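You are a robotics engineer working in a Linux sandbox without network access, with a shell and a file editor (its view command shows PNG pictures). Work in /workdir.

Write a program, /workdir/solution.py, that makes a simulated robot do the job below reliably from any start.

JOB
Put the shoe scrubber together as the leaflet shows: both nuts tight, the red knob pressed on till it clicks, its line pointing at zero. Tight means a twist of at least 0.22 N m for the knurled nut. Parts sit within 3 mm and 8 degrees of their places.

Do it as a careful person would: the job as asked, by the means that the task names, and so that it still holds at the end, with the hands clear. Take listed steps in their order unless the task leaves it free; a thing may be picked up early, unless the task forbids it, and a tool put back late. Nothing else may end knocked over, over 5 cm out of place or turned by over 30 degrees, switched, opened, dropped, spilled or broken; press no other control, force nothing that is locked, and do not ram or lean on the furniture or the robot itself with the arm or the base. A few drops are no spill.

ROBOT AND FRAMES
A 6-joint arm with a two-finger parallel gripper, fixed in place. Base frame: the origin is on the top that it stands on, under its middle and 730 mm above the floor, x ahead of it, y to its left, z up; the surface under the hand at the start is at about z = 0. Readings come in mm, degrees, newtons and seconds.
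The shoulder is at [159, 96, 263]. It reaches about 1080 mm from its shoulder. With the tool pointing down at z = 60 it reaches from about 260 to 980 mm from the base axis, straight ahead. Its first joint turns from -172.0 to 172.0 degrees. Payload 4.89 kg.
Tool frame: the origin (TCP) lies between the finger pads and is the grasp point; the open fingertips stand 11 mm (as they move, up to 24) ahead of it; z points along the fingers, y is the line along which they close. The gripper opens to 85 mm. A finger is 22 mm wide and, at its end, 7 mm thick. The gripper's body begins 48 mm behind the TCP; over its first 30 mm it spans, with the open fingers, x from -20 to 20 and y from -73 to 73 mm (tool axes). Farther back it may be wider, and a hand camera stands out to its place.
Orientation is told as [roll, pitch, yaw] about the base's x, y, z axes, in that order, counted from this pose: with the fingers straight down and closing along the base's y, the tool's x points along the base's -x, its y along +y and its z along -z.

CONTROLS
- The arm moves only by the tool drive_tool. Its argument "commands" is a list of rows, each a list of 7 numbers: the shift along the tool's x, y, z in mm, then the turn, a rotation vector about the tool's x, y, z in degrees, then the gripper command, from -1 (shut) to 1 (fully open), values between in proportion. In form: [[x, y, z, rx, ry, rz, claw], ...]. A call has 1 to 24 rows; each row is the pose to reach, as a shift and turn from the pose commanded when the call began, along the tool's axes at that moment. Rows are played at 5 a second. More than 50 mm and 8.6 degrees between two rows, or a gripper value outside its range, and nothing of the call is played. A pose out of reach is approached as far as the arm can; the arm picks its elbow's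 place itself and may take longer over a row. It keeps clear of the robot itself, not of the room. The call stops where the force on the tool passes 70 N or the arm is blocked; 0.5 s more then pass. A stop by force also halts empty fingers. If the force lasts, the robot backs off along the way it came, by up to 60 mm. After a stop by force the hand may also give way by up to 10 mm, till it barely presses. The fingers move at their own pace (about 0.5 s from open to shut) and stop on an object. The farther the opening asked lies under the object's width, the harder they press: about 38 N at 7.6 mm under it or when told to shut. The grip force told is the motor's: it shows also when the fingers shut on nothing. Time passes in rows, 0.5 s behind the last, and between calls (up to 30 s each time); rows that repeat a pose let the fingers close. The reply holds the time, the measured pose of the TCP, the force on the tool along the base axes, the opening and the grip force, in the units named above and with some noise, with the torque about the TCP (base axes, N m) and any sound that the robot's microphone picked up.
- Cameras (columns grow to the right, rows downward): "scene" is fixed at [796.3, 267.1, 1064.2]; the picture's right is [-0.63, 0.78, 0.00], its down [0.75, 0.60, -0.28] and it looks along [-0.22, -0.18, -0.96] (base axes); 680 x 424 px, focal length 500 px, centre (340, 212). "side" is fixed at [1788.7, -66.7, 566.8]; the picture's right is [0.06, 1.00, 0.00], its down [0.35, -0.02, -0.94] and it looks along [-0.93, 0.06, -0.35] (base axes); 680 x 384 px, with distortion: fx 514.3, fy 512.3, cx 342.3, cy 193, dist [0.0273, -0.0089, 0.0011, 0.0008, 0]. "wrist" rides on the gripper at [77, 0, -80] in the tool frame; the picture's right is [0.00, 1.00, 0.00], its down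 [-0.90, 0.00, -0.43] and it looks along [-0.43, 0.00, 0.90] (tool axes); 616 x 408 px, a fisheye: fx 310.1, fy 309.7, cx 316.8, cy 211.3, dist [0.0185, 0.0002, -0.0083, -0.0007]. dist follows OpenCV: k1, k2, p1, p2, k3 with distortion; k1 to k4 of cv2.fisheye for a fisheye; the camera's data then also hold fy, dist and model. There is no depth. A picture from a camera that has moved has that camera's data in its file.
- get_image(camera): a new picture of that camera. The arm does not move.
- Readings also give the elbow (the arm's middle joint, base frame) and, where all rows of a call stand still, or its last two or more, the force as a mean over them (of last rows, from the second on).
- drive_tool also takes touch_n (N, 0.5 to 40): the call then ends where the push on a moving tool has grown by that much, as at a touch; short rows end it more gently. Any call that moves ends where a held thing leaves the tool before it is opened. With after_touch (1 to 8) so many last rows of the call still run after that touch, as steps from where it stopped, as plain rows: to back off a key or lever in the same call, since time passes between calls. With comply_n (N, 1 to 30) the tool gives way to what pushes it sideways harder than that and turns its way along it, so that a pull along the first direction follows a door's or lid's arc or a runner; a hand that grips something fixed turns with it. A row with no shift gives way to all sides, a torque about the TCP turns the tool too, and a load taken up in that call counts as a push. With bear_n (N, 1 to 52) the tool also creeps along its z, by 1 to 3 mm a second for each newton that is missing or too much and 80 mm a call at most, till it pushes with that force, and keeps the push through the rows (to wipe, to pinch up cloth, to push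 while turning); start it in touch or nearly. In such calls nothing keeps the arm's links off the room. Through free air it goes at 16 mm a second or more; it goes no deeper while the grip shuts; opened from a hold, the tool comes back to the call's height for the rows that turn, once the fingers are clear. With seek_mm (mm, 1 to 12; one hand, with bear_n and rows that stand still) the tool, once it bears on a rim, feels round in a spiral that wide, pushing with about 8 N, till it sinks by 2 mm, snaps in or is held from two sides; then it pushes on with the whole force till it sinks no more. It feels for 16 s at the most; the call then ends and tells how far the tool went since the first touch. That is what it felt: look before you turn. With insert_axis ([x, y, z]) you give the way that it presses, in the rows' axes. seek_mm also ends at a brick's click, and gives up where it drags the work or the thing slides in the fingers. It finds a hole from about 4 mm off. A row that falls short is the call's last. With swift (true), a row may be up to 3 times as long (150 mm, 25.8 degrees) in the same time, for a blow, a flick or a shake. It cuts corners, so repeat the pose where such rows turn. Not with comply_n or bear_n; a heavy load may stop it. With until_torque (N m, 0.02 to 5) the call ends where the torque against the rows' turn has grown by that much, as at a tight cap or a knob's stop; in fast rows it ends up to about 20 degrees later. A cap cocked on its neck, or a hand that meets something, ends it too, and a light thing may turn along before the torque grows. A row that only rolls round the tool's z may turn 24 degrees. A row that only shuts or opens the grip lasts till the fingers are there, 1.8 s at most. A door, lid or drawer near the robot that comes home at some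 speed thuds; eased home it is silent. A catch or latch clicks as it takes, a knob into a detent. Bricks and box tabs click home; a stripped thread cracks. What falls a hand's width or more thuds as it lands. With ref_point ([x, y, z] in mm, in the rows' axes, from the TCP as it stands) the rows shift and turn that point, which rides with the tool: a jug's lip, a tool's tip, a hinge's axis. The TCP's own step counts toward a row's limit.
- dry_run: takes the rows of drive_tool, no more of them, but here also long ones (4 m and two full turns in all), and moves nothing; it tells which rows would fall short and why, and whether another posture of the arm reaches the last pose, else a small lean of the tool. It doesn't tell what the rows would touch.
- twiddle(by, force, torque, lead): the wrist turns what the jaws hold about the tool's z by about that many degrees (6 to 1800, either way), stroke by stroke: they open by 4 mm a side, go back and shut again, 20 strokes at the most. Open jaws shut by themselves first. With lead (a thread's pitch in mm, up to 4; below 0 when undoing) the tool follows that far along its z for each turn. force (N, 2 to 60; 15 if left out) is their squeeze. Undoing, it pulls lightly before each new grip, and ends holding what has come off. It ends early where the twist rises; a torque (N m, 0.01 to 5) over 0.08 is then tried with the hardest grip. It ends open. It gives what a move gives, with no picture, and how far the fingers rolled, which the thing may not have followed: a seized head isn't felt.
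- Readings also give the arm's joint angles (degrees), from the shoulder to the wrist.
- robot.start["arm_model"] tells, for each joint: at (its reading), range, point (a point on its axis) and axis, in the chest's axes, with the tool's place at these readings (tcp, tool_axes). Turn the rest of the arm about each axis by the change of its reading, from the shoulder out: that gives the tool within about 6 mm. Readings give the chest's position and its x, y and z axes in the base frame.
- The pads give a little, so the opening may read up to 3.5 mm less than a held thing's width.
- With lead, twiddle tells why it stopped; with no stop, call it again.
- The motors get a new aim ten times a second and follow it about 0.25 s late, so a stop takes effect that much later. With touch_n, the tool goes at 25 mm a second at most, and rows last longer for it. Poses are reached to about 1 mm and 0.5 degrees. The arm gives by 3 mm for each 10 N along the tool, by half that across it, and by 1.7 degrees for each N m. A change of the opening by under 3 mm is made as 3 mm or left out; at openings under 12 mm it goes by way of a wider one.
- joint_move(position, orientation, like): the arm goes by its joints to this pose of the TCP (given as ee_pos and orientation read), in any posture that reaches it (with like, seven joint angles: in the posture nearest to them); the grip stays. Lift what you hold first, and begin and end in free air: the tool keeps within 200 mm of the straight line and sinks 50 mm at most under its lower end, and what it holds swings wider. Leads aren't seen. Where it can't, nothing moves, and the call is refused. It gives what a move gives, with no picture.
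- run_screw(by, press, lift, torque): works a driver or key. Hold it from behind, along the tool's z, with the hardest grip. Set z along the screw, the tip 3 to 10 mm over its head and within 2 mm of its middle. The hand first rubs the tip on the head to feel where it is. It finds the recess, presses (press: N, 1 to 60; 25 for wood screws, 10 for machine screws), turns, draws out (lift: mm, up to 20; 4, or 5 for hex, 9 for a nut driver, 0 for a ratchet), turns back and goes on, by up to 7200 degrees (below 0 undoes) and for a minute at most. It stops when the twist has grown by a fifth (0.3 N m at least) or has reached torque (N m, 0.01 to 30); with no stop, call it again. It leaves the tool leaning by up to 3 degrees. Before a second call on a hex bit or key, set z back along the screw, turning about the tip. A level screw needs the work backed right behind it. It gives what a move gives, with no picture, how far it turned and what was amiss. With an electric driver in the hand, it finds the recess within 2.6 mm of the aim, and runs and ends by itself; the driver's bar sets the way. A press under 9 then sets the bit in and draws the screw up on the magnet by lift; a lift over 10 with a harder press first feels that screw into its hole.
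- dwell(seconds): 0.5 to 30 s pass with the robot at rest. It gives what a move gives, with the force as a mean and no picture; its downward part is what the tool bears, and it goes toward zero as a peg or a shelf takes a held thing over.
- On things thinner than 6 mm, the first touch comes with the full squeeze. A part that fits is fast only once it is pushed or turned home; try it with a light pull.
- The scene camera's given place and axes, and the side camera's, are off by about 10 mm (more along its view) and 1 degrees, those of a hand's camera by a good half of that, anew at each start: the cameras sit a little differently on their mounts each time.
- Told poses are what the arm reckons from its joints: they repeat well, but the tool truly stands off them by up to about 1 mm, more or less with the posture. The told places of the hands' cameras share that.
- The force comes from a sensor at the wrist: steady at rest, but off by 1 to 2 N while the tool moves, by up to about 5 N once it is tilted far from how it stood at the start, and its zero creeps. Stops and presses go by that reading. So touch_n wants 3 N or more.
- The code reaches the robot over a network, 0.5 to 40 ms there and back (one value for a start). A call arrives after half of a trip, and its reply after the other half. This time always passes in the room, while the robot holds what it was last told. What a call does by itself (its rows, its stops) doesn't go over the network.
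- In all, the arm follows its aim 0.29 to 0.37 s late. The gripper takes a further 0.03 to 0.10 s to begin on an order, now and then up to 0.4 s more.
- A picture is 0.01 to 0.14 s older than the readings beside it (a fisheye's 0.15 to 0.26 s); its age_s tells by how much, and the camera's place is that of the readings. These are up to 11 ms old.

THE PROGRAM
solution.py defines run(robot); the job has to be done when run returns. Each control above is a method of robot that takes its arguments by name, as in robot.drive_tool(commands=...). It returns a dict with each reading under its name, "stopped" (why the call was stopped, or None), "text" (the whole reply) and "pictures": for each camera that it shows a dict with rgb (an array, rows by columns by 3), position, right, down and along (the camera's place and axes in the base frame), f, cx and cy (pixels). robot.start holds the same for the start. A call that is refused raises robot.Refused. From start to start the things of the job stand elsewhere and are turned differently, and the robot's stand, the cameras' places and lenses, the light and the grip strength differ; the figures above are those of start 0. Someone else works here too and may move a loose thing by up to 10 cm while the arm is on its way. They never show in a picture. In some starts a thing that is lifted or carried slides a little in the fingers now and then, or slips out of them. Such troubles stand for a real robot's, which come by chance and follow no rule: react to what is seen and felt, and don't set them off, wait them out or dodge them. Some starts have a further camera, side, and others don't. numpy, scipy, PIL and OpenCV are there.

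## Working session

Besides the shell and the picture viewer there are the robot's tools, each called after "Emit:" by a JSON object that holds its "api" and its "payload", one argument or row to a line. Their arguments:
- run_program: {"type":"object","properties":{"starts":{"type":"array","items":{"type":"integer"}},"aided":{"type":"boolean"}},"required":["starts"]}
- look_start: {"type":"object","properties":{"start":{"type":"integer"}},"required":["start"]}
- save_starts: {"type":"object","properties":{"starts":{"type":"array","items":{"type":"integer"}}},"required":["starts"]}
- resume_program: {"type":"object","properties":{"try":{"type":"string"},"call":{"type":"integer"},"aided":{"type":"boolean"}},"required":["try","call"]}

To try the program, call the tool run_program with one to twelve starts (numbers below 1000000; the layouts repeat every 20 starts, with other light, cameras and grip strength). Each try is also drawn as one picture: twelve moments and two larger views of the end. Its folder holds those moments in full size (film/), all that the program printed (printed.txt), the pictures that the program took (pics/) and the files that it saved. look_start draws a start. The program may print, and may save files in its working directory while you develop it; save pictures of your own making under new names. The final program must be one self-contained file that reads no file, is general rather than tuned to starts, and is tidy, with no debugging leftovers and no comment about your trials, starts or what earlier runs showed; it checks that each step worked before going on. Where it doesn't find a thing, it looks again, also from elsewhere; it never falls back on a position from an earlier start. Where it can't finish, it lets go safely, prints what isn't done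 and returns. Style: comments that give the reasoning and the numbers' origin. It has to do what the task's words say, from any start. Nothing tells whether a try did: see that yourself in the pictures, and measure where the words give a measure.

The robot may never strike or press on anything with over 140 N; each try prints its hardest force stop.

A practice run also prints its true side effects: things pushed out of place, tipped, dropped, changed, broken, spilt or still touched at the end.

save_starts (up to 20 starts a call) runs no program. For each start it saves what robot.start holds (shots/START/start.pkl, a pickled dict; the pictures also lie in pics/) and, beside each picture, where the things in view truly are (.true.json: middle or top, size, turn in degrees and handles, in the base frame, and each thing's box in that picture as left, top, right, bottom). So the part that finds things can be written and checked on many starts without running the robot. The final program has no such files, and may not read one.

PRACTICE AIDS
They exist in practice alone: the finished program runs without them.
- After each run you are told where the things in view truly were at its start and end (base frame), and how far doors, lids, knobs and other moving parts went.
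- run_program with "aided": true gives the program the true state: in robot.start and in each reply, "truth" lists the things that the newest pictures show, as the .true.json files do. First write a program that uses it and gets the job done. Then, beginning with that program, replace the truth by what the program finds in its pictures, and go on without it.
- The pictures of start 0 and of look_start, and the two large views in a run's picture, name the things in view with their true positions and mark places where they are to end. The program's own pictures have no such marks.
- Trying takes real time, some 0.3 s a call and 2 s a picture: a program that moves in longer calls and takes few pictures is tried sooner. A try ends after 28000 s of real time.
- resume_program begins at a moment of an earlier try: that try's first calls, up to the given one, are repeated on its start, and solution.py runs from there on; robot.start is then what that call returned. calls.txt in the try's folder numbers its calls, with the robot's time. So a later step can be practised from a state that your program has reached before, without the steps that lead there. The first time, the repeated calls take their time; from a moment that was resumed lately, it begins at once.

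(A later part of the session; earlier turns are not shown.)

Emit:
{"api": "run_program", "payload": {
  "starts": [161,162,163,164,165,166,167,172],
  "aided": true
}}

```text
start 161: the program ran to its end; ended at 556 s after 348 calls; force stops 0; side effects: none; picture: runs/024_start161/film.png
truly, at the start (base frame, mm): scrubber base middle [609.0, 43.0, 82.0], turned 126.0 degrees; seal collar middle [418.0, 195.0, 11.0], turned 145.0 degrees; blue brush disc middle [844.0, -250.0, 17.0], turned 150.0 degrees; yellow brush disc middle [834.0, -103.0, 17.0], turned 130.0 degrees; white brush disc middle [338.0, 139.0, 17.0], turned 155.0 degrees; seal collar middle [471.0, 248.0, 11.0], turned 120.0 degrees; blue brush disc middle [263.0, 214.0, 17.0], turned 120.0 degrees; yellow brush disc middle [765.0, -179.0, 17.0], turned 143.0 degrees; white brush disc middle [912.0, -174.0, 17.0], turned 116.0 degrees; splash guard middle [742.0, -282.0, 59.0], turned 138.0 degrees; soap cup middle [317.0, 296.0, 27.0], turned 135.0 degrees; knurled nut middle [367.0, 246.0, 15.0], turned 135.0 degrees; knurled nut middle [420.0, 299.0, 15.0], turned 135.0 degrees; speed knob middle [349.0, 431.0, 10.0], turned 66.0 degrees; pink t-shirt middle [610.0, -467.0, 46.0], its own corners (two of the hem, then the upper outer ends) [[511.0, -506.0, 2.0], [546.0, -497.0, 2.0], [570.0, -563.0, 31.0], [561.0, -553.0, 4.0]], the middle of its top edge [667.0, -440.0, 79.0], 12% lying open; shoe scrubber leaflet middle [357.0, -168.0, 133.0], turned 136.0 degrees
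truly, at the end (base frame, mm): scrubber base middle [609.0, 43.0, 82.0], turned 126.0 degrees; seal collar middle [603.0, 76.0, 65.0], turned 36.0 degrees; blue brush disc middle [836.0, -258.0, 17.0], turned 151.0 degrees; yellow brush disc middle [827.0, -109.0, 17.0], turned 130.0 degrees; white brush disc middle [338.0, 139.0, 17.0], turned 155.0 degrees; seal collar middle [471.0, 248.0, 11.0], turned 120.0 degrees; blue brush disc middle [603.0, 75.0, 85.0], turned 125.0 degrees; yellow brush disc middle [756.0, -188.0, 17.0], turned 144.0 degrees; white brush disc middle [903.0, -183.0, 17.0], turned 116.0 degrees; splash guard middle [579.0, -21.0, 113.0], turned 126.0 degrees; soap cup middle [503.0, 119.0, 81.0], turned 95.0 degrees; knurled nut middle [367.0, 246.0, 15.0], turned 135.0 degrees; knurled nut middle [603.0, 76.0, 168.0], turned 136.0 degrees; speed knob middle [570.0, 167.0, 70.0], turned 125.0 degrees; shoe scrubber leaflet middle [357.0, -168.0, 133.0], turned 136.0 degrees
Attempt 1: the part slipped out of the fingers.
Attempt 1: the part slipped out of the fingers.
Attempt 1: the part slipped out of the fingers.
Attempt 1: the part slipped out of the fingers.
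Attempt 1: the part slipped out of the fingers.
Attempt 1: the part slipped out of the fingers.
The shoe scrubber is put together.

start 162: the program ran to its end; ended at 633 s after 380 calls; force stops 0; side effects: none; picture: runs/024_start162/film.png
truly, at the start (base frame, mm): scrubber base middle [312.0, -489.0, 82.0], turned -11.0 degrees; seal collar middle [314.0, -693.0, 11.0], turned -78.0 degrees; blue brush disc middle [341.0, -102.0, 17.0], turned -71.0 degrees; yellow brush disc middle [253.0, -220.0, 17.0], turned -91.0 degrees; white brush disc middle [410.0, -707.0, 17.0], turned -68.0 degrees; seal collar middle [239.0, -695.0, 11.0], turned -103.0 degrees; blue brush disc middle [413.0, -813.0, 17.0], turned -103.0 degrees; yellow brush disc middle [354.0, -207.0, 17.0], turned -78.0 degrees; white brush disc middle [239.0, -115.0, 17.0], turned -105.0 degrees; splash guard middle [439.0, -143.0, 59.0], turned -83.0 degrees; soap cup middle [318.0, -836.0, 27.0], turned -88.0 degrees; knurled nut middle [316.0, -765.0, 15.0], turned -88.0 degrees; knurled nut middle [241.0, -767.0, 15.0], turned -88.0 degrees; speed knob middle [224.0, -862.0, 14.0], turned 76.0 degrees
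truly, at the end (base frame, mm): scrubber base middle [312.0, -489.0, 82.0], turned -11.0 degrees; seal collar middle [211.0, -484.0, 65.0], turned -101.0 degrees; blue brush disc middle [340.0, -102.0, 17.0], turned -71.0 degrees; yellow brush disc middle [253.0, -220.0, 17.0], turned -91.0 degrees; white brush disc middle [410.0, -707.0, 17.0], turned -68.0 degrees; seal collar middle [239.0, -695.0, 11.0], turned -103.0 degrees; blue brush disc middle [211.0, -484.0, 85.0], turned -97.0 degrees; yellow brush disc middle [354.0, -207.0, 17.0], turned -78.0 degrees; white brush disc middle [239.0, -115.0, 17.0], turned -105.0 degrees; splash guard middle [289.0, -422.0, 113.0], turned -11.0 degrees; soap cup middle [442.0, -471.0, 81.0], turned 157.0 degrees; knurled nut middle [211.0, -484.0, 168.0], turned -84.0 degrees; knurled nut middle [241.0, -767.0, 15.0], turned -88.0 degrees; speed knob middle [427.0, -551.0, 70.0], turned -11.0 degrees; shoe scrubber leaflet middle [640.0, -524.0, 133.0], turned -89.0 degrees; dark parts tray middle [334.0, -762.0, 6.0], turned -88.0 degrees
Attempt 1: injected.
Attempt 2: the seal collar is not where it was.
Attempt 1: injected.
Attempt 2: the blue brush disc is not where it was.
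Attempt 1: the base is not where it was.
Attempt 1: the base is not where it was.
Attempt 1: injected.
Attempt 1: the soap cup is not where it was.
Attempt 2: injected.
The shoe scrubber is put together.

start 163: the program ran to its end; ended at 575 s after 345 calls; force stops 0; side effects: none; picture: runs/024_start163/film.png
truly, at the start (base frame, mm): scrubber base middle [430.0, 441.0, 82.0], turned -92.0 degrees; seal collar middle [264.0, 429.0, 11.0], turned -169.0 degrees; blue brush disc middle [910.0, 429.0, 17.0], turned -155.0 degrees; yellow brush disc middle [783.0, 504.0, 17.0], turned -175.0 degrees; white brush disc middle [249.0, 333.0, 17.0], turned -159.0 degrees; seal collar middle [276.0, 508.0, 11.0], turned -96.0 degrees; blue brush disc middle [143.0, 331.0, 17.0], turned 166.0 degrees; yellow brush disc middle [807.0, 405.0, 17.0], turned -162.0 degrees; white brush disc middle [886.0, 529.0, 17.0], turned 171.0 degrees; splash guard middle [880.0, 328.0, 59.0], turned -167.0 degrees; soap cup middle [121.0, 427.0, 27.0], turned -179.0 degrees; knurled nut middle [192.0, 428.0, 15.0], turned -179.0 degrees; knurled nut middle [170.0, 591.0, 11.0], turned 105.0 degrees; speed knob middle [42.0, 558.0, 10.0], turned -55.0 degrees; pink t-shirt middle [863.0, 102.0, 46.0], its own corners (two of the hem, then the upper outer ends) [[820.0, 4.0, 2.0], [839.0, 35.0, 2.0], [903.0, 5.0, 31.0], [889.0, 6.0, 4.0]], the middle of its top edge [884.0, 160.0, 79.0], 12% lying open; dark brush tray middle [854.0, 437.0, 9.0], turned -167.0 degrees
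truly, at the end (base frame, mm): scrubber base middle [430.0, 441.0, 82.0], turned -92.0 degrees; seal collar middle [416.0, 412.0, 65.0], turned 179.0 degrees; blue brush disc middle [910.0, 430.0, 17.0], turned -155.0 degrees; yellow brush disc middle [783.0, 504.0, 17.0], turned -175.0 degrees; white brush disc middle [249.0, 333.0, 17.0], turned -159.0 degrees; seal collar middle [276.0, 508.0, 11.0], turned -96.0 degrees; blue brush disc middle [415.0, 411.0, 85.0], turned 178.0 degrees; yellow brush disc middle [807.0, 405.0, 17.0], turned -162.0 degrees; white brush disc middle [886.0, 529.0, 17.0], turned 171.0 degrees; splash guard middle [494.0, 474.0, 113.0], turned -92.0 degrees; soap cup middle [468.0, 315.0, 81.0], turned 180.0 degrees; knurled nut middle [192.0, 428.0, 15.0], turned -179.0 degrees; knurled nut middle [415.0, 411.0, 168.0], turned 74.0 degrees; speed knob middle [386.0, 318.0, 70.0], turned -87.0 degrees; shoe scrubber leaflet middle [382.0, 136.0, 133.0], turned 176.0 degrees; dark parts tray middle [195.0, 410.0, 6.0], turned -179.0 degrees
Attempt 1: the base is not where it was.
Attempt 1: injected.
Attempt 1: the knurled nut is not where it was.
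Attempt 2: injected.
Attempt 1: injected.
Attempt 1: the part slipped out of the fingers.
Attempt 1: the part slipped out of the fingers.
The shoe scrubber is put together.

start 164: the program ran to its end; ended at 282 s after 188 calls; force stops 0; side effects: none; picture: runs/024_start164/film.png
truly, at the start (base frame, mm): scrubber base middle [622.0, 53.0, 82.0], turned 42.0 degrees; seal collar middle [385.0, 224.0, 11.0], turned 148.0 degrees; blue brush disc middle [821.0, -244.0, 17.0], turned 140.0 degrees; yellow brush disc middle [837.0, -98.0, 17.0], turned 120.0 degrees; white brush disc middle [308.0, 163.0, 17.0], turned 158.0 degrees; seal collar middle [435.0, 280.0, 11.0], turned 123.0 degrees; blue brush disc middle [229.0, 234.0, 17.0], turned 123.0 degrees; yellow brush disc middle [756.0, -161.0, 17.0], turned 133.0 degrees; white brush disc middle [902.0, -182.0, 17.0], turned 106.0 degrees; splash guard middle [716.0, -259.0, 59.0], turned 128.0 degrees; soap cup middle [278.0, 319.0, 27.0], turned 138.0 degrees; knurled nut middle [331.0, 272.0, 15.0], turned 138.0 degrees; knurled nut middle [381.0, 328.0, 15.0], turned 138.0 degrees; speed knob middle [459.0, 432.0, 10.0], turned -171.0 degrees; dark parts tray middle [321.0, 257.0, 6.0], turned 138.0 degrees; shoe scrubber leaflet middle [346.0, -195.0, 133.0], turned 125.0 degrees
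truly, at the end (base frame, mm): scrubber base middle [622.0, 53.0, 82.0], turned 42.0 degrees; seal collar middle [557.0, -24.0, 65.0], turned 132.0 degrees; blue brush disc middle [821.0, -244.0, 17.0], turned 140.0 degrees; yellow brush disc middle [837.0, -98.0, 17.0], turned 120.0 degrees; white brush disc middle [308.0, 164.0, 17.0], turned 158.0 degrees; seal collar middle [435.0, 280.0, 11.0], turned 123.0 degrees; blue brush disc middle [557.0, -24.0, 85.0], turned 43.0 degrees; yellow brush disc middle [756.0, -161.0, 17.0], turned 133.0 degrees; white brush disc middle [902.0, -182.0, 17.0], turned 106.0 degrees; splash guard middle [555.0, 76.0, 113.0], turned -138.0 degrees; soap cup middle [278.0, 319.0, 27.0], turned 138.0 degrees; knurled nut middle [331.0, 272.0, 15.0], turned 138.0 degrees; knurled nut middle [557.0, -24.0, 168.0], turned 133.0 degrees; speed knob middle [459.0, 432.0, 10.0], turned -171.0 degrees; shoe scrubber leaflet middle [346.0, -195.0, 133.0], turned 125.0 degrees; dark brush tray middle [805.0, -190.0, 9.0], turned 128.0 degrees
Attempt 1: the part slipped out of the fingers.
Attempt 1: the part slipped out of the fingers.
Attempt 1: the part slipped out of the fingers.
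Attempt 1: the part slipped out of the fingers.
The shoe scrubber is put together.

start 165: the program ran to its end; ended at 207 s after 128 calls; force stops 0; side effects: none; picture: runs/024_start165/film.png
truly, at the start (base frame, mm): scrubber base middle [617.0, 10.0, 82.0], turned -159.0 degrees; seal collar middle [419.0, 193.0, 11.0], turned 145.0 degrees; blue brush disc middle [877.0, -272.0, 17.0], turned 157.0 degrees; yellow brush disc middle [849.0, -127.0, 17.0], turned 137.0 degrees; white brush disc middle [339.0, 137.0, 17.0], turned 155.0 degrees; seal collar middle [489.0, 245.0, 11.0], turned 74.0 degrees; blue brush disc middle [264.0, 212.0, 17.0], turned 120.0 degrees; yellow brush disc middle [790.0, -211.0, 17.0], turned 150.0 degrees; white brush disc middle [936.0, -188.0, 17.0], turned 123.0 degrees; splash guard middle [781.0, -316.0, 59.0], turned 145.0 degrees; soap cup middle [318.0, 294.0, 27.0], turned 135.0 degrees; knurled nut middle [368.0, 244.0, 15.0], turned 135.0 degrees; knurled nut middle [416.0, 346.0, 15.0], turned -14.0 degrees; speed knob middle [314.0, 394.0, 10.0], turned -42.0 degrees; shoe scrubber leaflet middle [362.0, -165.0, 133.0], turned 135.0 degrees
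truly, at the end (base frame, mm): scrubber base middle [617.0, 10.0, 82.0], turned -159.0 degrees; seal collar middle [584.0, 12.0, 65.0], turned -160.0 degrees; blue brush disc middle [877.0, -272.0, 17.0], turned 157.0 degrees; yellow brush disc middle [849.0, -127.0, 17.0], turned 137.0 degrees; white brush disc middle [339.0, 137.0, 17.0], turned 155.0 degrees; seal collar middle [489.0, 245.0, 11.0], turned 74.0 degrees; blue brush disc middle [584.0, 12.0, 85.0], turned 110.0 degrees; yellow brush disc middle [790.0, -211.0, 17.0], turned 150.0 degrees; white brush disc middle [936.0, -188.0, 17.0], turned 123.0 degrees; splash guard middle [781.0, -316.0, 59.0], turned 145.0 degrees; soap cup middle [318.0, 294.0, 27.0], turned 135.0 degrees; knurled nut middle [368.0, 244.0, 15.0], turned 135.0 degrees; knurled nut middle [416.0, 346.0, 15.0], turned -14.0 degrees; speed knob middle [314.0, 394.0, 10.0], turned -42.0 degrees; shoe scrubber leaflet middle [362.0, -165.0, 133.0], turned 135.0 degrees
Attempt 1: the part slipped out of the fingers.
Attempt 1: the part slipped out of the fingers.
The shoe scrubber is put together.

start 166: the program ran to its end; ended at 393 s after 221 calls; force stops 0; side effects: none; picture: runs/024_start166/film.png
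truly, at the start (base frame, mm): scrubber base middle [470.0, 470.0, 82.0], turned 102.0 degrees; seal collar middle [260.0, 426.0, 11.0], turned -171.0 degrees; blue brush disc middle [868.0, 408.0, 17.0], turned -169.0 degrees; yellow brush disc middle [764.0, 512.0, 17.0], turned 171.0 degrees; white brush disc middle [241.0, 330.0, 17.0], turned -161.0 degrees; seal collar middle [262.0, 501.0, 11.0], turned 164.0 degrees; blue brush disc middle [135.0, 333.0, 17.0], turned 164.0 degrees; yellow brush disc middle [762.0, 410.0, 17.0], turned -176.0 degrees; white brush disc middle [870.0, 510.0, 17.0], turned 157.0 degrees; splash guard middle [813.0, 317.0, 59.0], turned 179.0 degrees; soap cup middle [117.0, 429.0, 27.0], turned 179.0 degrees; knurled nut middle [188.0, 428.0, 15.0], turned 179.0 degrees; knurled nut middle [178.0, 687.0, 11.0], turned -22.0 degrees; speed knob middle [119.0, 504.0, 14.0], turned -146.0 degrees; dark parts tray middle [190.0, 410.0, 6.0], turned 179.0 degrees
truly, at the end (base frame, mm): scrubber base middle [470.0, 470.0, 82.0], turned 102.0 degrees; seal collar middle [257.0, 431.0, 11.0], turned -172.0 degrees; blue brush disc middle [868.0, 408.0, 17.0], turned -169.0 degrees; yellow brush disc middle [764.0, 512.0, 17.0], turned 171.0 degrees; white brush disc middle [239.0, 327.0, 17.0], turned -160.0 degrees; seal collar middle [262.0, 501.0, 11.0], turned 164.0 degrees; blue brush disc middle [135.0, 333.0, 17.0], turned 164.0 degrees; yellow brush disc middle [762.0, 410.0, 17.0], turned -176.0 degrees; white brush disc middle [870.0, 510.0, 17.0], turned 157.0 degrees; splash guard middle [813.0, 317.0, 59.0], turned 179.0 degrees; soap cup middle [234.0, 605.0, 21.0], turned 27.0 degrees; knurled nut middle [224.0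, 384.0, 15.0], turned 67.0 degrees; knurled nut middle [505.0, 375.0, 168.0], turned -74.0 degrees; speed knob middle [119.0, 504.0, 14.0], turned -146.0 degrees; dark parts tray middle [190.0, 410.0, 6.0], turned 179.0 degrees; shoe scrubber leaflet middle [386.0, 114.0, 133.0], turned -171.0 degrees
Attempt 1: the part slipped out of the fingers.
Attempt 2: the part slipped out of the fingers.
Attempt 1: the part slipped out of the fingers.
Stopped, as no soap cup was found. Not done: soap cup.

start 167: the program ran to its end; ended at 318 s after 170 calls; force stops 0; side effects: none; picture: runs/024_start167/film.png
truly, at the start (base frame, mm): scrubber base middle [342.0, -456.0, 82.0], turned 88.0 degrees; seal collar middle [319.0, -691.0, 11.0], turned -80.0 degrees; blue brush disc middle [336.0, -93.0, 17.0], turned -71.0 degrees; yellow brush disc middle [247.0, -210.0, 17.0], turned -91.0 degrees; white brush disc middle [415.0, -708.0, 17.0], turned -70.0 degrees; seal collar middle [244.0, -691.0, 11.0], turned -105.0 degrees; blue brush disc middle [415.0, -814.0, 17.0], turned -105.0 degrees; yellow brush disc middle [348.0, -198.0, 17.0], turned -78.0 degrees; white brush disc middle [235.0, -105.0, 17.0], turned -105.0 degrees; splash guard middle [433.0, -134.0, 59.0], turned -83.0 degrees; soap cup middle [319.0, -834.0, 27.0], turned -90.0 degrees; knurled nut middle [319.0, -763.0, 15.0], turned -90.0 degrees; knurled nut middle [258.0, -766.0, 15.0], turned 28.0 degrees; speed knob middle [127.0, -784.0, 10.0], turned -101.0 degrees; shoe scrubber leaflet middle [645.0, -508.0, 133.0], turned -84.0 degrees; dark brush tray middle [322.0, -148.0, 9.0], turned -83.0 degrees
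truly, at the end (base frame, mm): scrubber base middle [342.0, -456.0, 82.0], turned 88.0 degrees; seal collar middle [319.0, -691.0, 11.0], turned -80.0 degrees; blue brush disc middle [336.0, -93.0, 17.0], turned -71.0 degrees; yellow brush disc middle [247.0, -210.0, 17.0], turned -91.0 degrees; white brush disc middle [415.0, -708.0, 17.0], turned -70.0 degrees; seal collar middle [244.0, -691.0, 11.0], turned -105.0 degrees; blue brush disc middle [415.0, -814.0, 17.0], turned -105.0 degrees; yellow brush disc middle [348.0, -198.0, 17.0], turned -78.0 degrees; white brush disc middle [235.0, -105.0, 17.0], turned -105.0 degrees; splash guard middle [412.0, -361.0, 67.0], turned -37.0 degrees; soap cup middle [319.0, -834.0, 27.0], turned -90.0 degrees; knurled nut middle [319.0, -763.0, 15.0], turned -90.0 degrees; knurled nut middle [258.0, -766.0, 15.0], turned 28.0 degrees; speed knob middle [127.0, -784.0, 10.0], turned -101.0 degrees; shoe scrubber leaflet middle [645.0, -508.0, 133.0], turned -84.0 degrees; dark brush tray middle [323.0, -148.0, 9.0], turned -83.0 degrees
Attempt 1: the part slipped out of the fingers.
Attempt 2: the part slipped out of the fingers.
Stopped, as no splash guard was found. Not done: splash guard, speed knob.

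start 172: the program ran to its end; ended at 109 s after 49 calls; force stops 0; side effects: none; picture: runs/024_start172/film.png
truly, at the start (base frame, mm): scrubber base middle [234.0, -498.0, 82.0], turned 171.0 degrees; seal collar middle [200.0, -776.0, 11.0], turned 38.0 degrees; blue brush disc middle [295.0, -156.0, 17.0], turned -81.0 degrees; yellow brush disc middle [188.0, -258.0, 17.0], turned -101.0 degrees; white brush disc middle [363.0, -757.0, 17.0], turned -70.0 degrees; seal collar middle [229.0, -659.0, 7.0], turned -126.0 degrees; blue brush disc middle [363.0, -863.0, 17.0], turned -105.0 degrees; yellow brush disc middle [290.0, -262.0, 17.0], turned -88.0 degrees; white brush disc middle [193.0, -152.0, 17.0], turned -115.0 degrees; splash guard middle [384.0, -213.0, 59.0], turned -93.0 degrees; soap cup middle [267.0, -883.0, 27.0], turned -90.0 degrees; knurled nut middle [267.0, -812.0, 15.0], turned -90.0 degrees; knurled nut middle [85.0, -816.0, 11.0], turned -87.0 degrees; speed knob middle [14.0, -845.0, 10.0], turned 145.0 degrees; pink t-shirt middle [599.0, -136.0, 46.0], its own corners (two of the hem, then the upper outer ends) [[697.0, -179.0, 2.0], [665.0, -160.0, 2.0], [695.0, -97.0, 31.0], [694.0, -110.0, 4.0]], the middle of its top edge [540.0, -115.0, 79.0], 12% lying open; dark brush tray middle [272.0, -208.0, 9.0], turned -93.0 degrees
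truly, at the end (base frame, mm): scrubber base middle [234.0, -498.0, 82.0], turned 171.0 degrees; seal collar middle [200.0, -776.0, 11.0], turned 38.0 degrees; blue brush disc middle [295.0, -156.0, 17.0], turned -81.0 degrees; yellow brush disc middle [188.0, -258.0, 17.0], turned -101.0 degrees; white brush disc middle [363.0, -757.0, 17.0], turned -70.0 degrees; seal collar middle [229.0, -659.0, 7.0], turned -126.0 degrees; blue brush disc middle [363.0, -863.0, 17.0], turned -105.0 degrees; yellow brush disc middle [290.0, -262.0, 17.0], turned -88.0 degrees; white brush disc middle [193.0, -152.0, 17.0], turned -115.0 degrees; splash guard middle [384.0, -213.0, 59.0], turned -93.0 degrees; soap cup middle [267.0, -883.0, 27.0], turned -90.0 degrees; knurled nut middle [267.0, -812.0, 15.0], turned -90.0 degrees; knurled nut middle [85.0, -816.0, 11.0], turned -87.0 degrees; speed knob middle [14.0, -845.0, 10.0], turned 145.0 degrees; shoe scrubber leaflet middle [609.0, -541.0, 133.0], turned -87.0 degrees; dark brush tray middle [272.0, -208.0, 9.0], turned -93.0 degrees
Stopped, as the scrubber base was not found. Not done: seal collar, blue brush disc.
```

```bash
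cd /workdir; ls; cat tmp/k1.txt | tail -30; wc -l src/*.py; cat runs/024_start172/log.txt | head -60; ls runs/024_start172
```

```text
__pycache__
dev
pics
runs
shots
solution.py
src
start0
tmp
18:45 18 rows 2586 calls 269 FAST 14 prepare/make_room:0 SLOW 6 attempt/look_at_seat:3 |  leaf 69 | clutter 50 | parts 18 | reach 2 | j1 15 bring/take:11 | mast 164
18:90 18 rows 2540 calls 260 FAST 28 bring/take:0 SLOW 6 attempt/look_at_seat:2 |  leaf 88 | clutter 50 | parts 19 | reach -0 bring/feed_guard:10 | j1 15 bring/take:11 | mast 149
18:135 18 rows 2494 calls 261 FAST 29 press_home/touch_top:11 SLOW 6 attempt/look_at_seat:2 |  leaf 88 | clutter 50 | parts 19 | reach 3 | j1 15 bring/take:11 | mast 131
18:180 18 rows 2575 calls 264 FAST 29 press_home/touch_top:11 SLOW -4 attempt/look_at_seat:12 |  leaf 88 | clutter 50 | parts 20 | reach -5 bring/carry:11 | j1 20 find/look_down_on:11 | mast 149
18:225 18 EXC                                        ^^^^^^^^^^^^^^^^^^^^^^^^^^^^^^^^^^^^^^^^^^^^^^^^^^^^^^ AssertionError: [-129.25   -3.38   -0.      0.      0.     -0.  ] 
18:270 18 rows 2552 calls 263 FAST 28 bring/take:0 SLOW -1 press_home/touch_top:11 |  leaf 82 | clutter 50 | parts 19 | reach 6 | j1 10 bring/take:11 | mast 154
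18:315 18 rows 2546 calls 264 FAST 30 press_home/touch_top:11 SLOW 6 attempt/look_at_seat:3 |  leaf 88 | clutter 50 | parts 18 | reach 2 | j1 9 bring/take:11 | mast 151
9:45 9 rows 2497 calls 258 FAST 17 press_home/touch_top:11 SLOW 6 attempt/look_at_seat:2 |  leaf 93 | parts 20 | reach 4 | j1 23 bring/take:11 | mast 139
9:90 9 rows 2516 calls 259 FAST 33 attempt/look_at_seat:0 SLOW 1 press_home/touch_top:11 |  leaf 78 | parts 14 | reach -6 press_home/touch_top:11 | j1 27 find/look_down_on:11 | mast 139
9:135 9 rows 2547 calls 263 FAST 26 attempt/look_at_seat:12 SLOW 3 press_home/touch_top:11 |  leaf 73 | parts 3 bring/take:11 | reach -7 press_home/touch_top:11 | j1 27 find/look_down_on:11 | mast 139
9:180 9 rows 2537 calls 263 FAST 30 press_home/touch_top:11 SLOW 6 attempt/look_at_seat:2 |  leaf 70 | parts 20 | reach 7 | j1 23 take/look_from_aside:11 | mast 139
9:225 9 rows 2556 calls 261 FAST 30 press_home/touch_top:11 SLOW 6 attempt/look_at_seat:3 |  leaf 59 | parts 15 | reach 3 | j1 27 find/look_down_on:11 | mast 139
9:270 9 rows 2697 calls 271 FAST 14 prepare/make_room:0 SLOW 6 attempt/look_at_seat:3 |  leaf 11 attempt/press_home:11 | parts 16 | reach 4 | j1 27 find/look_down_on:11 | mast 139
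16:60 16 rows 2513 calls 261 FAST 22 press_home/touch_top:11 SLOW 6 attempt/look_at_seat:2 |  leaf 82 | clutter 47 | parts 20 | reach 5 | j1 126 | mast 106 | window 34
16:120 16 rows 2520 calls 262 FAST 22 press_home/touch_top:11 SLOW 6 attempt/look_at_seat:2 |  leaf 82 | clutter 47 | parts 20 | reach 5 | j1 126 | mast 109 | window 33
16:180 16 rows 2471 calls 253 FAST 29 attempt/look_at_seat:12 SLOW 6 attempt/look_at_seat:2 |  leaf 82 | clutter 47 | parts 20 | reach 5 | j1 126 | mast 108 | window 34
16:240 16 rows 2463 calls 260 FAST 26 press_home/touch_top:11 SLOW 6 attempt/look_at_seat:2 |  leaf 82 | clutter 47 | parts 20 | reach 5 | j1 126 | mast 106 | window 34
12:60 12 rows 2441 calls 256 FAST 30 press_home/touch_top:11 SLOW 0 bring/take:1 |  leaf 113 | parts 17 | reach 5 | j1 15 bring/take:11 | mast 158
12:120 12 rows 2539 calls 261 FAST 28 press_home/touch_top:11 SLOW 0 bring/take:1 |  leaf 112 | parts 17 | reach 5 | j1 15 bring/take:11 | mast 158
12:180 12 rows 2457 calls 257 FAST 28 press_home/touch_top:11 SLOW 6 attempt/look_at_seat:3 |  leaf 110 | parts 17 | reach 5 | j1 15 bring/take:11 | mast 158
12:240 12 rows 2426 calls 255 FAST 28 press_home/touch_top:11 SLOW 0 bring/take:1 |  leaf 110 | parts 17 | reach 5 | j1 15 bring/take:11 | mast 158
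0:90 0 rows 2476 calls 259 FAST 22 press_home/touch_top:11 SLOW 6 attempt/look_at_seat:2 |  leaf 12 assemble/rise:0 | clutter 46 | parts 19 | reach 9 | j1 71 | mast 167 | window 107
0:180 0 rows 2438 calls 258 FAST 25 press_home/touch_top:11 SLOW 6 attempt/look_at_seat:2 |  leaf 12 assemble/rise:0 | clutter 46 | parts 19 | reach 9 | j1 71 | mast 167 | window 107
0:270 0 rows 2499 calls 262 FAST 20 bring/take:1 SLOW 6 attempt/look_at_seat:3 |  leaf 12 assemble/rise:0 | clutter 46 | parts 19 | reach 9 | j1 71 | mast 167 | window 107
   78 src/a_head.py
  161 src/b_view.py
  180 src/c_fit.py
   85 src/d_models.py
  165 src/e_find.py
  260 src/f_arm.py
  416 src/g_bench.py
  573 src/h_job.py
 1918 total
  #1 drive 2  t 1.1 [445.4, -310.3, 291.1] [0.0, 0.0, 0.0] F [0.05, -0.05, -0.09] Tz 0.0 w 85.0 0.1 j -54.5 2.2 -54.6  
  #2 PIC scene000
  #3 PIC wrist001
  #4 drive 18  t 6.0 [257.1, -495.0, 329.9] [0.0, 0.0, -82.9] F [-0.13, 0.12, 0.01] Tz 0.0 w 85.0 0.0 j -82.8 5.5 0.0  
  #5 PIC wrist002
find_base 0.3185705542564392 [ 231.52 -500.8    -4.16] 170.63911409946115 0.8836363636363637 275
  #6 PIC scene003
  #7 PIC wrist004
  #8 drive 6  t 8.9 [257.1, -495.0, 329.9] [0.0, 0.0, -82.9] F [0.06, 0.19, 0.12] Tz 0.0 w 85.0 0.1 j -82.8 5.5 0.0  
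  #9 PIC wrist005
find_base 0.3201565742492676 [ 231.52 -500.89   -4.16] 170.62333382298706 0.8763636363636363 275
  #10 PIC scene006
  #11 drive 20  t 14.0 [534.1, -221.6, 330.3] [0.0, 0.2, -39.9] F [-0.4, -0.2, 0.3] Tz 0.0 w 85.0 0.1 j -39.9 4.3 0.0  
  #12 drive 16  t 17.9 [579.2, 0.2, 329.1] [-0.1, -0.2, -14.8] F [-0.32, -0.01, -0.4] Tz 0.0 w 85.0 0.0 j -14.9 3.6 -0.1  
  #13 PIC wrist007
  #14 drive 20  t 23.2 [458.9, -346.0, 330.3] [0.1, 0.0, -55.6] F [0.2, 1.0, 0.0] Tz 0.0 w 85.0 0.0 j -55.7 4.8 -0.1  
  #15 drive 16  t 27.1 [257.7, -495.3, 330.3] [-0.2, -0.1, -82.7] F [0.04, 0.19, 0.03] Tz 0.0 w 85.0 0.1 j -82.7 5.5 0.1  
  #16 PIC wrist008
find_base 0.31133416295051575 [ 231.74 -501.21   -4.34] 170.64714650810222 0.9163636363636364 275
  #17 PIC scene009
  #18 drive 20  t 32.3 [557.6, -175.5, 330.8] [-0.2, -0.1, -34.1] F [-0.3, -0.5, -0.4] Tz 0.0 w 85.0 0.1 j -34.1 4.7 0.0  
  #19 drive 20  t 37.0 [501.9, 276.3, 330.6] [-0.1, -0.2, 17.0] F [0.0, -0.5, -0.3] Tz 0.02 w 85.0 0.1 j 17.2 3.8 0.2  
  #20 drive 12  t 40.1 [394.4, 398.2, 330.1] [0.3, 0.2, 35.1] F [-0.01, 0.06, -0.12] Tz 0.0 w 85.0 0.1 j 34.9 3.8 -0.2  
  #21 PIC wrist010
  #22 drive 20  t 45.4 [584.9, 34.0, 331.5] [0.2, -0.3, -10.9] F [0.5, 0.5, 0.2] Tz 0.0 w 85.0 0.0 j -11.2 4.3 -0.2  
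  #23 drive 20  t 50.1 [416.0, -392.1, 330.2] [0.1, 0.3, -62.2] F [-0.1, 0.2, -0.4] Tz 0.0 w 85.0 0.0 j -62.4 5.2 -0.3  
  #24 drive 12  t 53.2 [257.3, -495.2, 330.0] [-0.3, -0.1, -83.0] F [-0.36, 0.08, -0.22] Tz 0.01 w 85.0 0.0 j -82.7 5.5 0.3  
  #25 PIC wrist011
find_base 0.31569188833236694 [ 231.66 -501.22   -4.1 ] 170.6536199707423 0.8981818181818182 275
  #26 PIC scene012
  #27 drive 11  t 56.6 [394.3, -397.7, 330.9] [-0.1, -0.2, -64.9] F [-0.11, 0.05, 0.16] Tz 0.0 w 85.0 0.0 j -64.9 3.6 0.0  
  #28 PIC wrist013
  #29 drive 11  t 60.1 [256.7, -495.1, 328.9] [0.1, -0.1, -82.6] F [-0.27, 0.05, -0.2] Tz 0.01 w 85.0 0.1 j -82.9 5.4 -0.3  
  #30 PIC wrist014
find_base 0.31455332040786743 [ 231.72 -501.25   -3.97] 170.63270440270662 0.8909090909090909 275
  #31 PIC scene015
  #32 drive 20  t 65.3 [536.2, -235.5, 331.8] [0.1, 0.1, -41.1] F [-0.7, 0.0, -0.5] Tz 0.01 w 85.0 0.1 j -41.0 5.3 0.1  
  #33 drive 20  t 70.0 [558.6, 163.1, 330.6] [0.0, -0.3, 3.7] F [-0.1, -0.6, -0.1] Tz 0.0 w 85.0 0.2 j 3.3 4.2 -0.4  
  #34 drive 20  t 74.9 [302.7, 463.0, 331.0] [0.1, 0.0, 47.5] F [-0.2, 0.4, -0.1] Tz 0.0 w 85.0 0.1 j 47.4 4.0 -0.1  
  #35 drive 22  t 80.0 [-30.8, 511.9, 329.7] [-0.2, 0.0, 85.0] F [-0.12, 0.02, -0.1] Tz 0.0 w 85.0 0.0 j 85.2 3.8 0.2  
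  #36 PIC wrist016
  #37 drive 20  t 85.4 [320.3, 454.1, 329.6] [0.1, 0.1, 45.6] F [-0.1, 0.2, -0.1] Tz 0.0 w 85.0 0.1 j 45.3 4.2 -0.3  
  #38 drive 20  t 90.1 [565.0, 143.3, 329.8] [0.1, 0.0, 0.7] F [-0.3, 0.6, 0.3] Tz 0.01 w 85.0 0.0 j 1.0 4.4 0.3  
  #39 drive 20  t 94.8 [526.9, -252.1, 331.4] [-0.1, -0.1, -42.9] F [0.1, 0.1, -0.1] Tz 0.01 w 85.0 0.1 j -43.0 5.1 -0.1  
  #40 drive 22  t 99.9 [256.9, -495.4, 329.9] [-0.2, 0.0, -82.8] F [-0.16, 0.16, -0.06] Tz 0.0 w 85.0 0.1 j -82.8 5.5 0.0  
  #41 PIC wrist017
find_base 0.3116552531719208 [ 231.61 -501.18   -3.87] 170.64315918081044 0.9090909090909091 275
  #42 PIC scene018
  #43 drive 8  t 102.7 [167.5, -508.2, 329.9] [0.2, -0.1, -93.1] F [-0.12, 0.19, -0.37] Tz 0.01 w 85.0 0.1 j -93.1 3.6 -0.1  
  #44 PIC wrist019
  #45 drive 8  t 105.5 [256.9, -495.1, 329.9] [0.1, -0.1, -83.0] F [-0.15, 0.02, -0.22] Tz 0.01 w 85.0 0.1 j -82.9 5.4 0.1  
  #46 PIC wrist020
find_base 0.32009971141815186 [ 231.44 -500.88   -4.05] 170.61345110999565 0.9163636363636364 275
  #47 drive 4  t 107.4 [256.8, -495.2, 329.9] [0.1, -0.1, -83.0] F [-0.72, 0.11, -0.23] Tz 0.02 w 85.0 0.0 j -82.9 5.4 0.1  
  #48 drive 6  t 109.3 [256.8, -495.3, 329.9] [0.1, 0.2, -82.7] F [-0.34, 0.17, -0.12] Tz 0.01 w 85.0 0.1 j -82.9 5.6 -0.2  
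  #49 PIC wrist021
calls.txt
film
film.png
log.txt
pics
printed.txt
scene000.pkl
scene003.pkl
scene006.pkl
scene009.pkl
scene012.pkl
scene015.pkl
scene018.pkl
solution.py
wrist001.pkl
wrist002.pkl
wrist004.pkl
wrist005.pkl
wrist007.pkl
wrist008.pkl
wrist010.pkl
wrist011.pkl
wrist013.pkl
wrist014.pkl
wrist016.pkl
wrist017.pkl
wrist019.pkl
wrist020.pkl
wrist021.pkl
```

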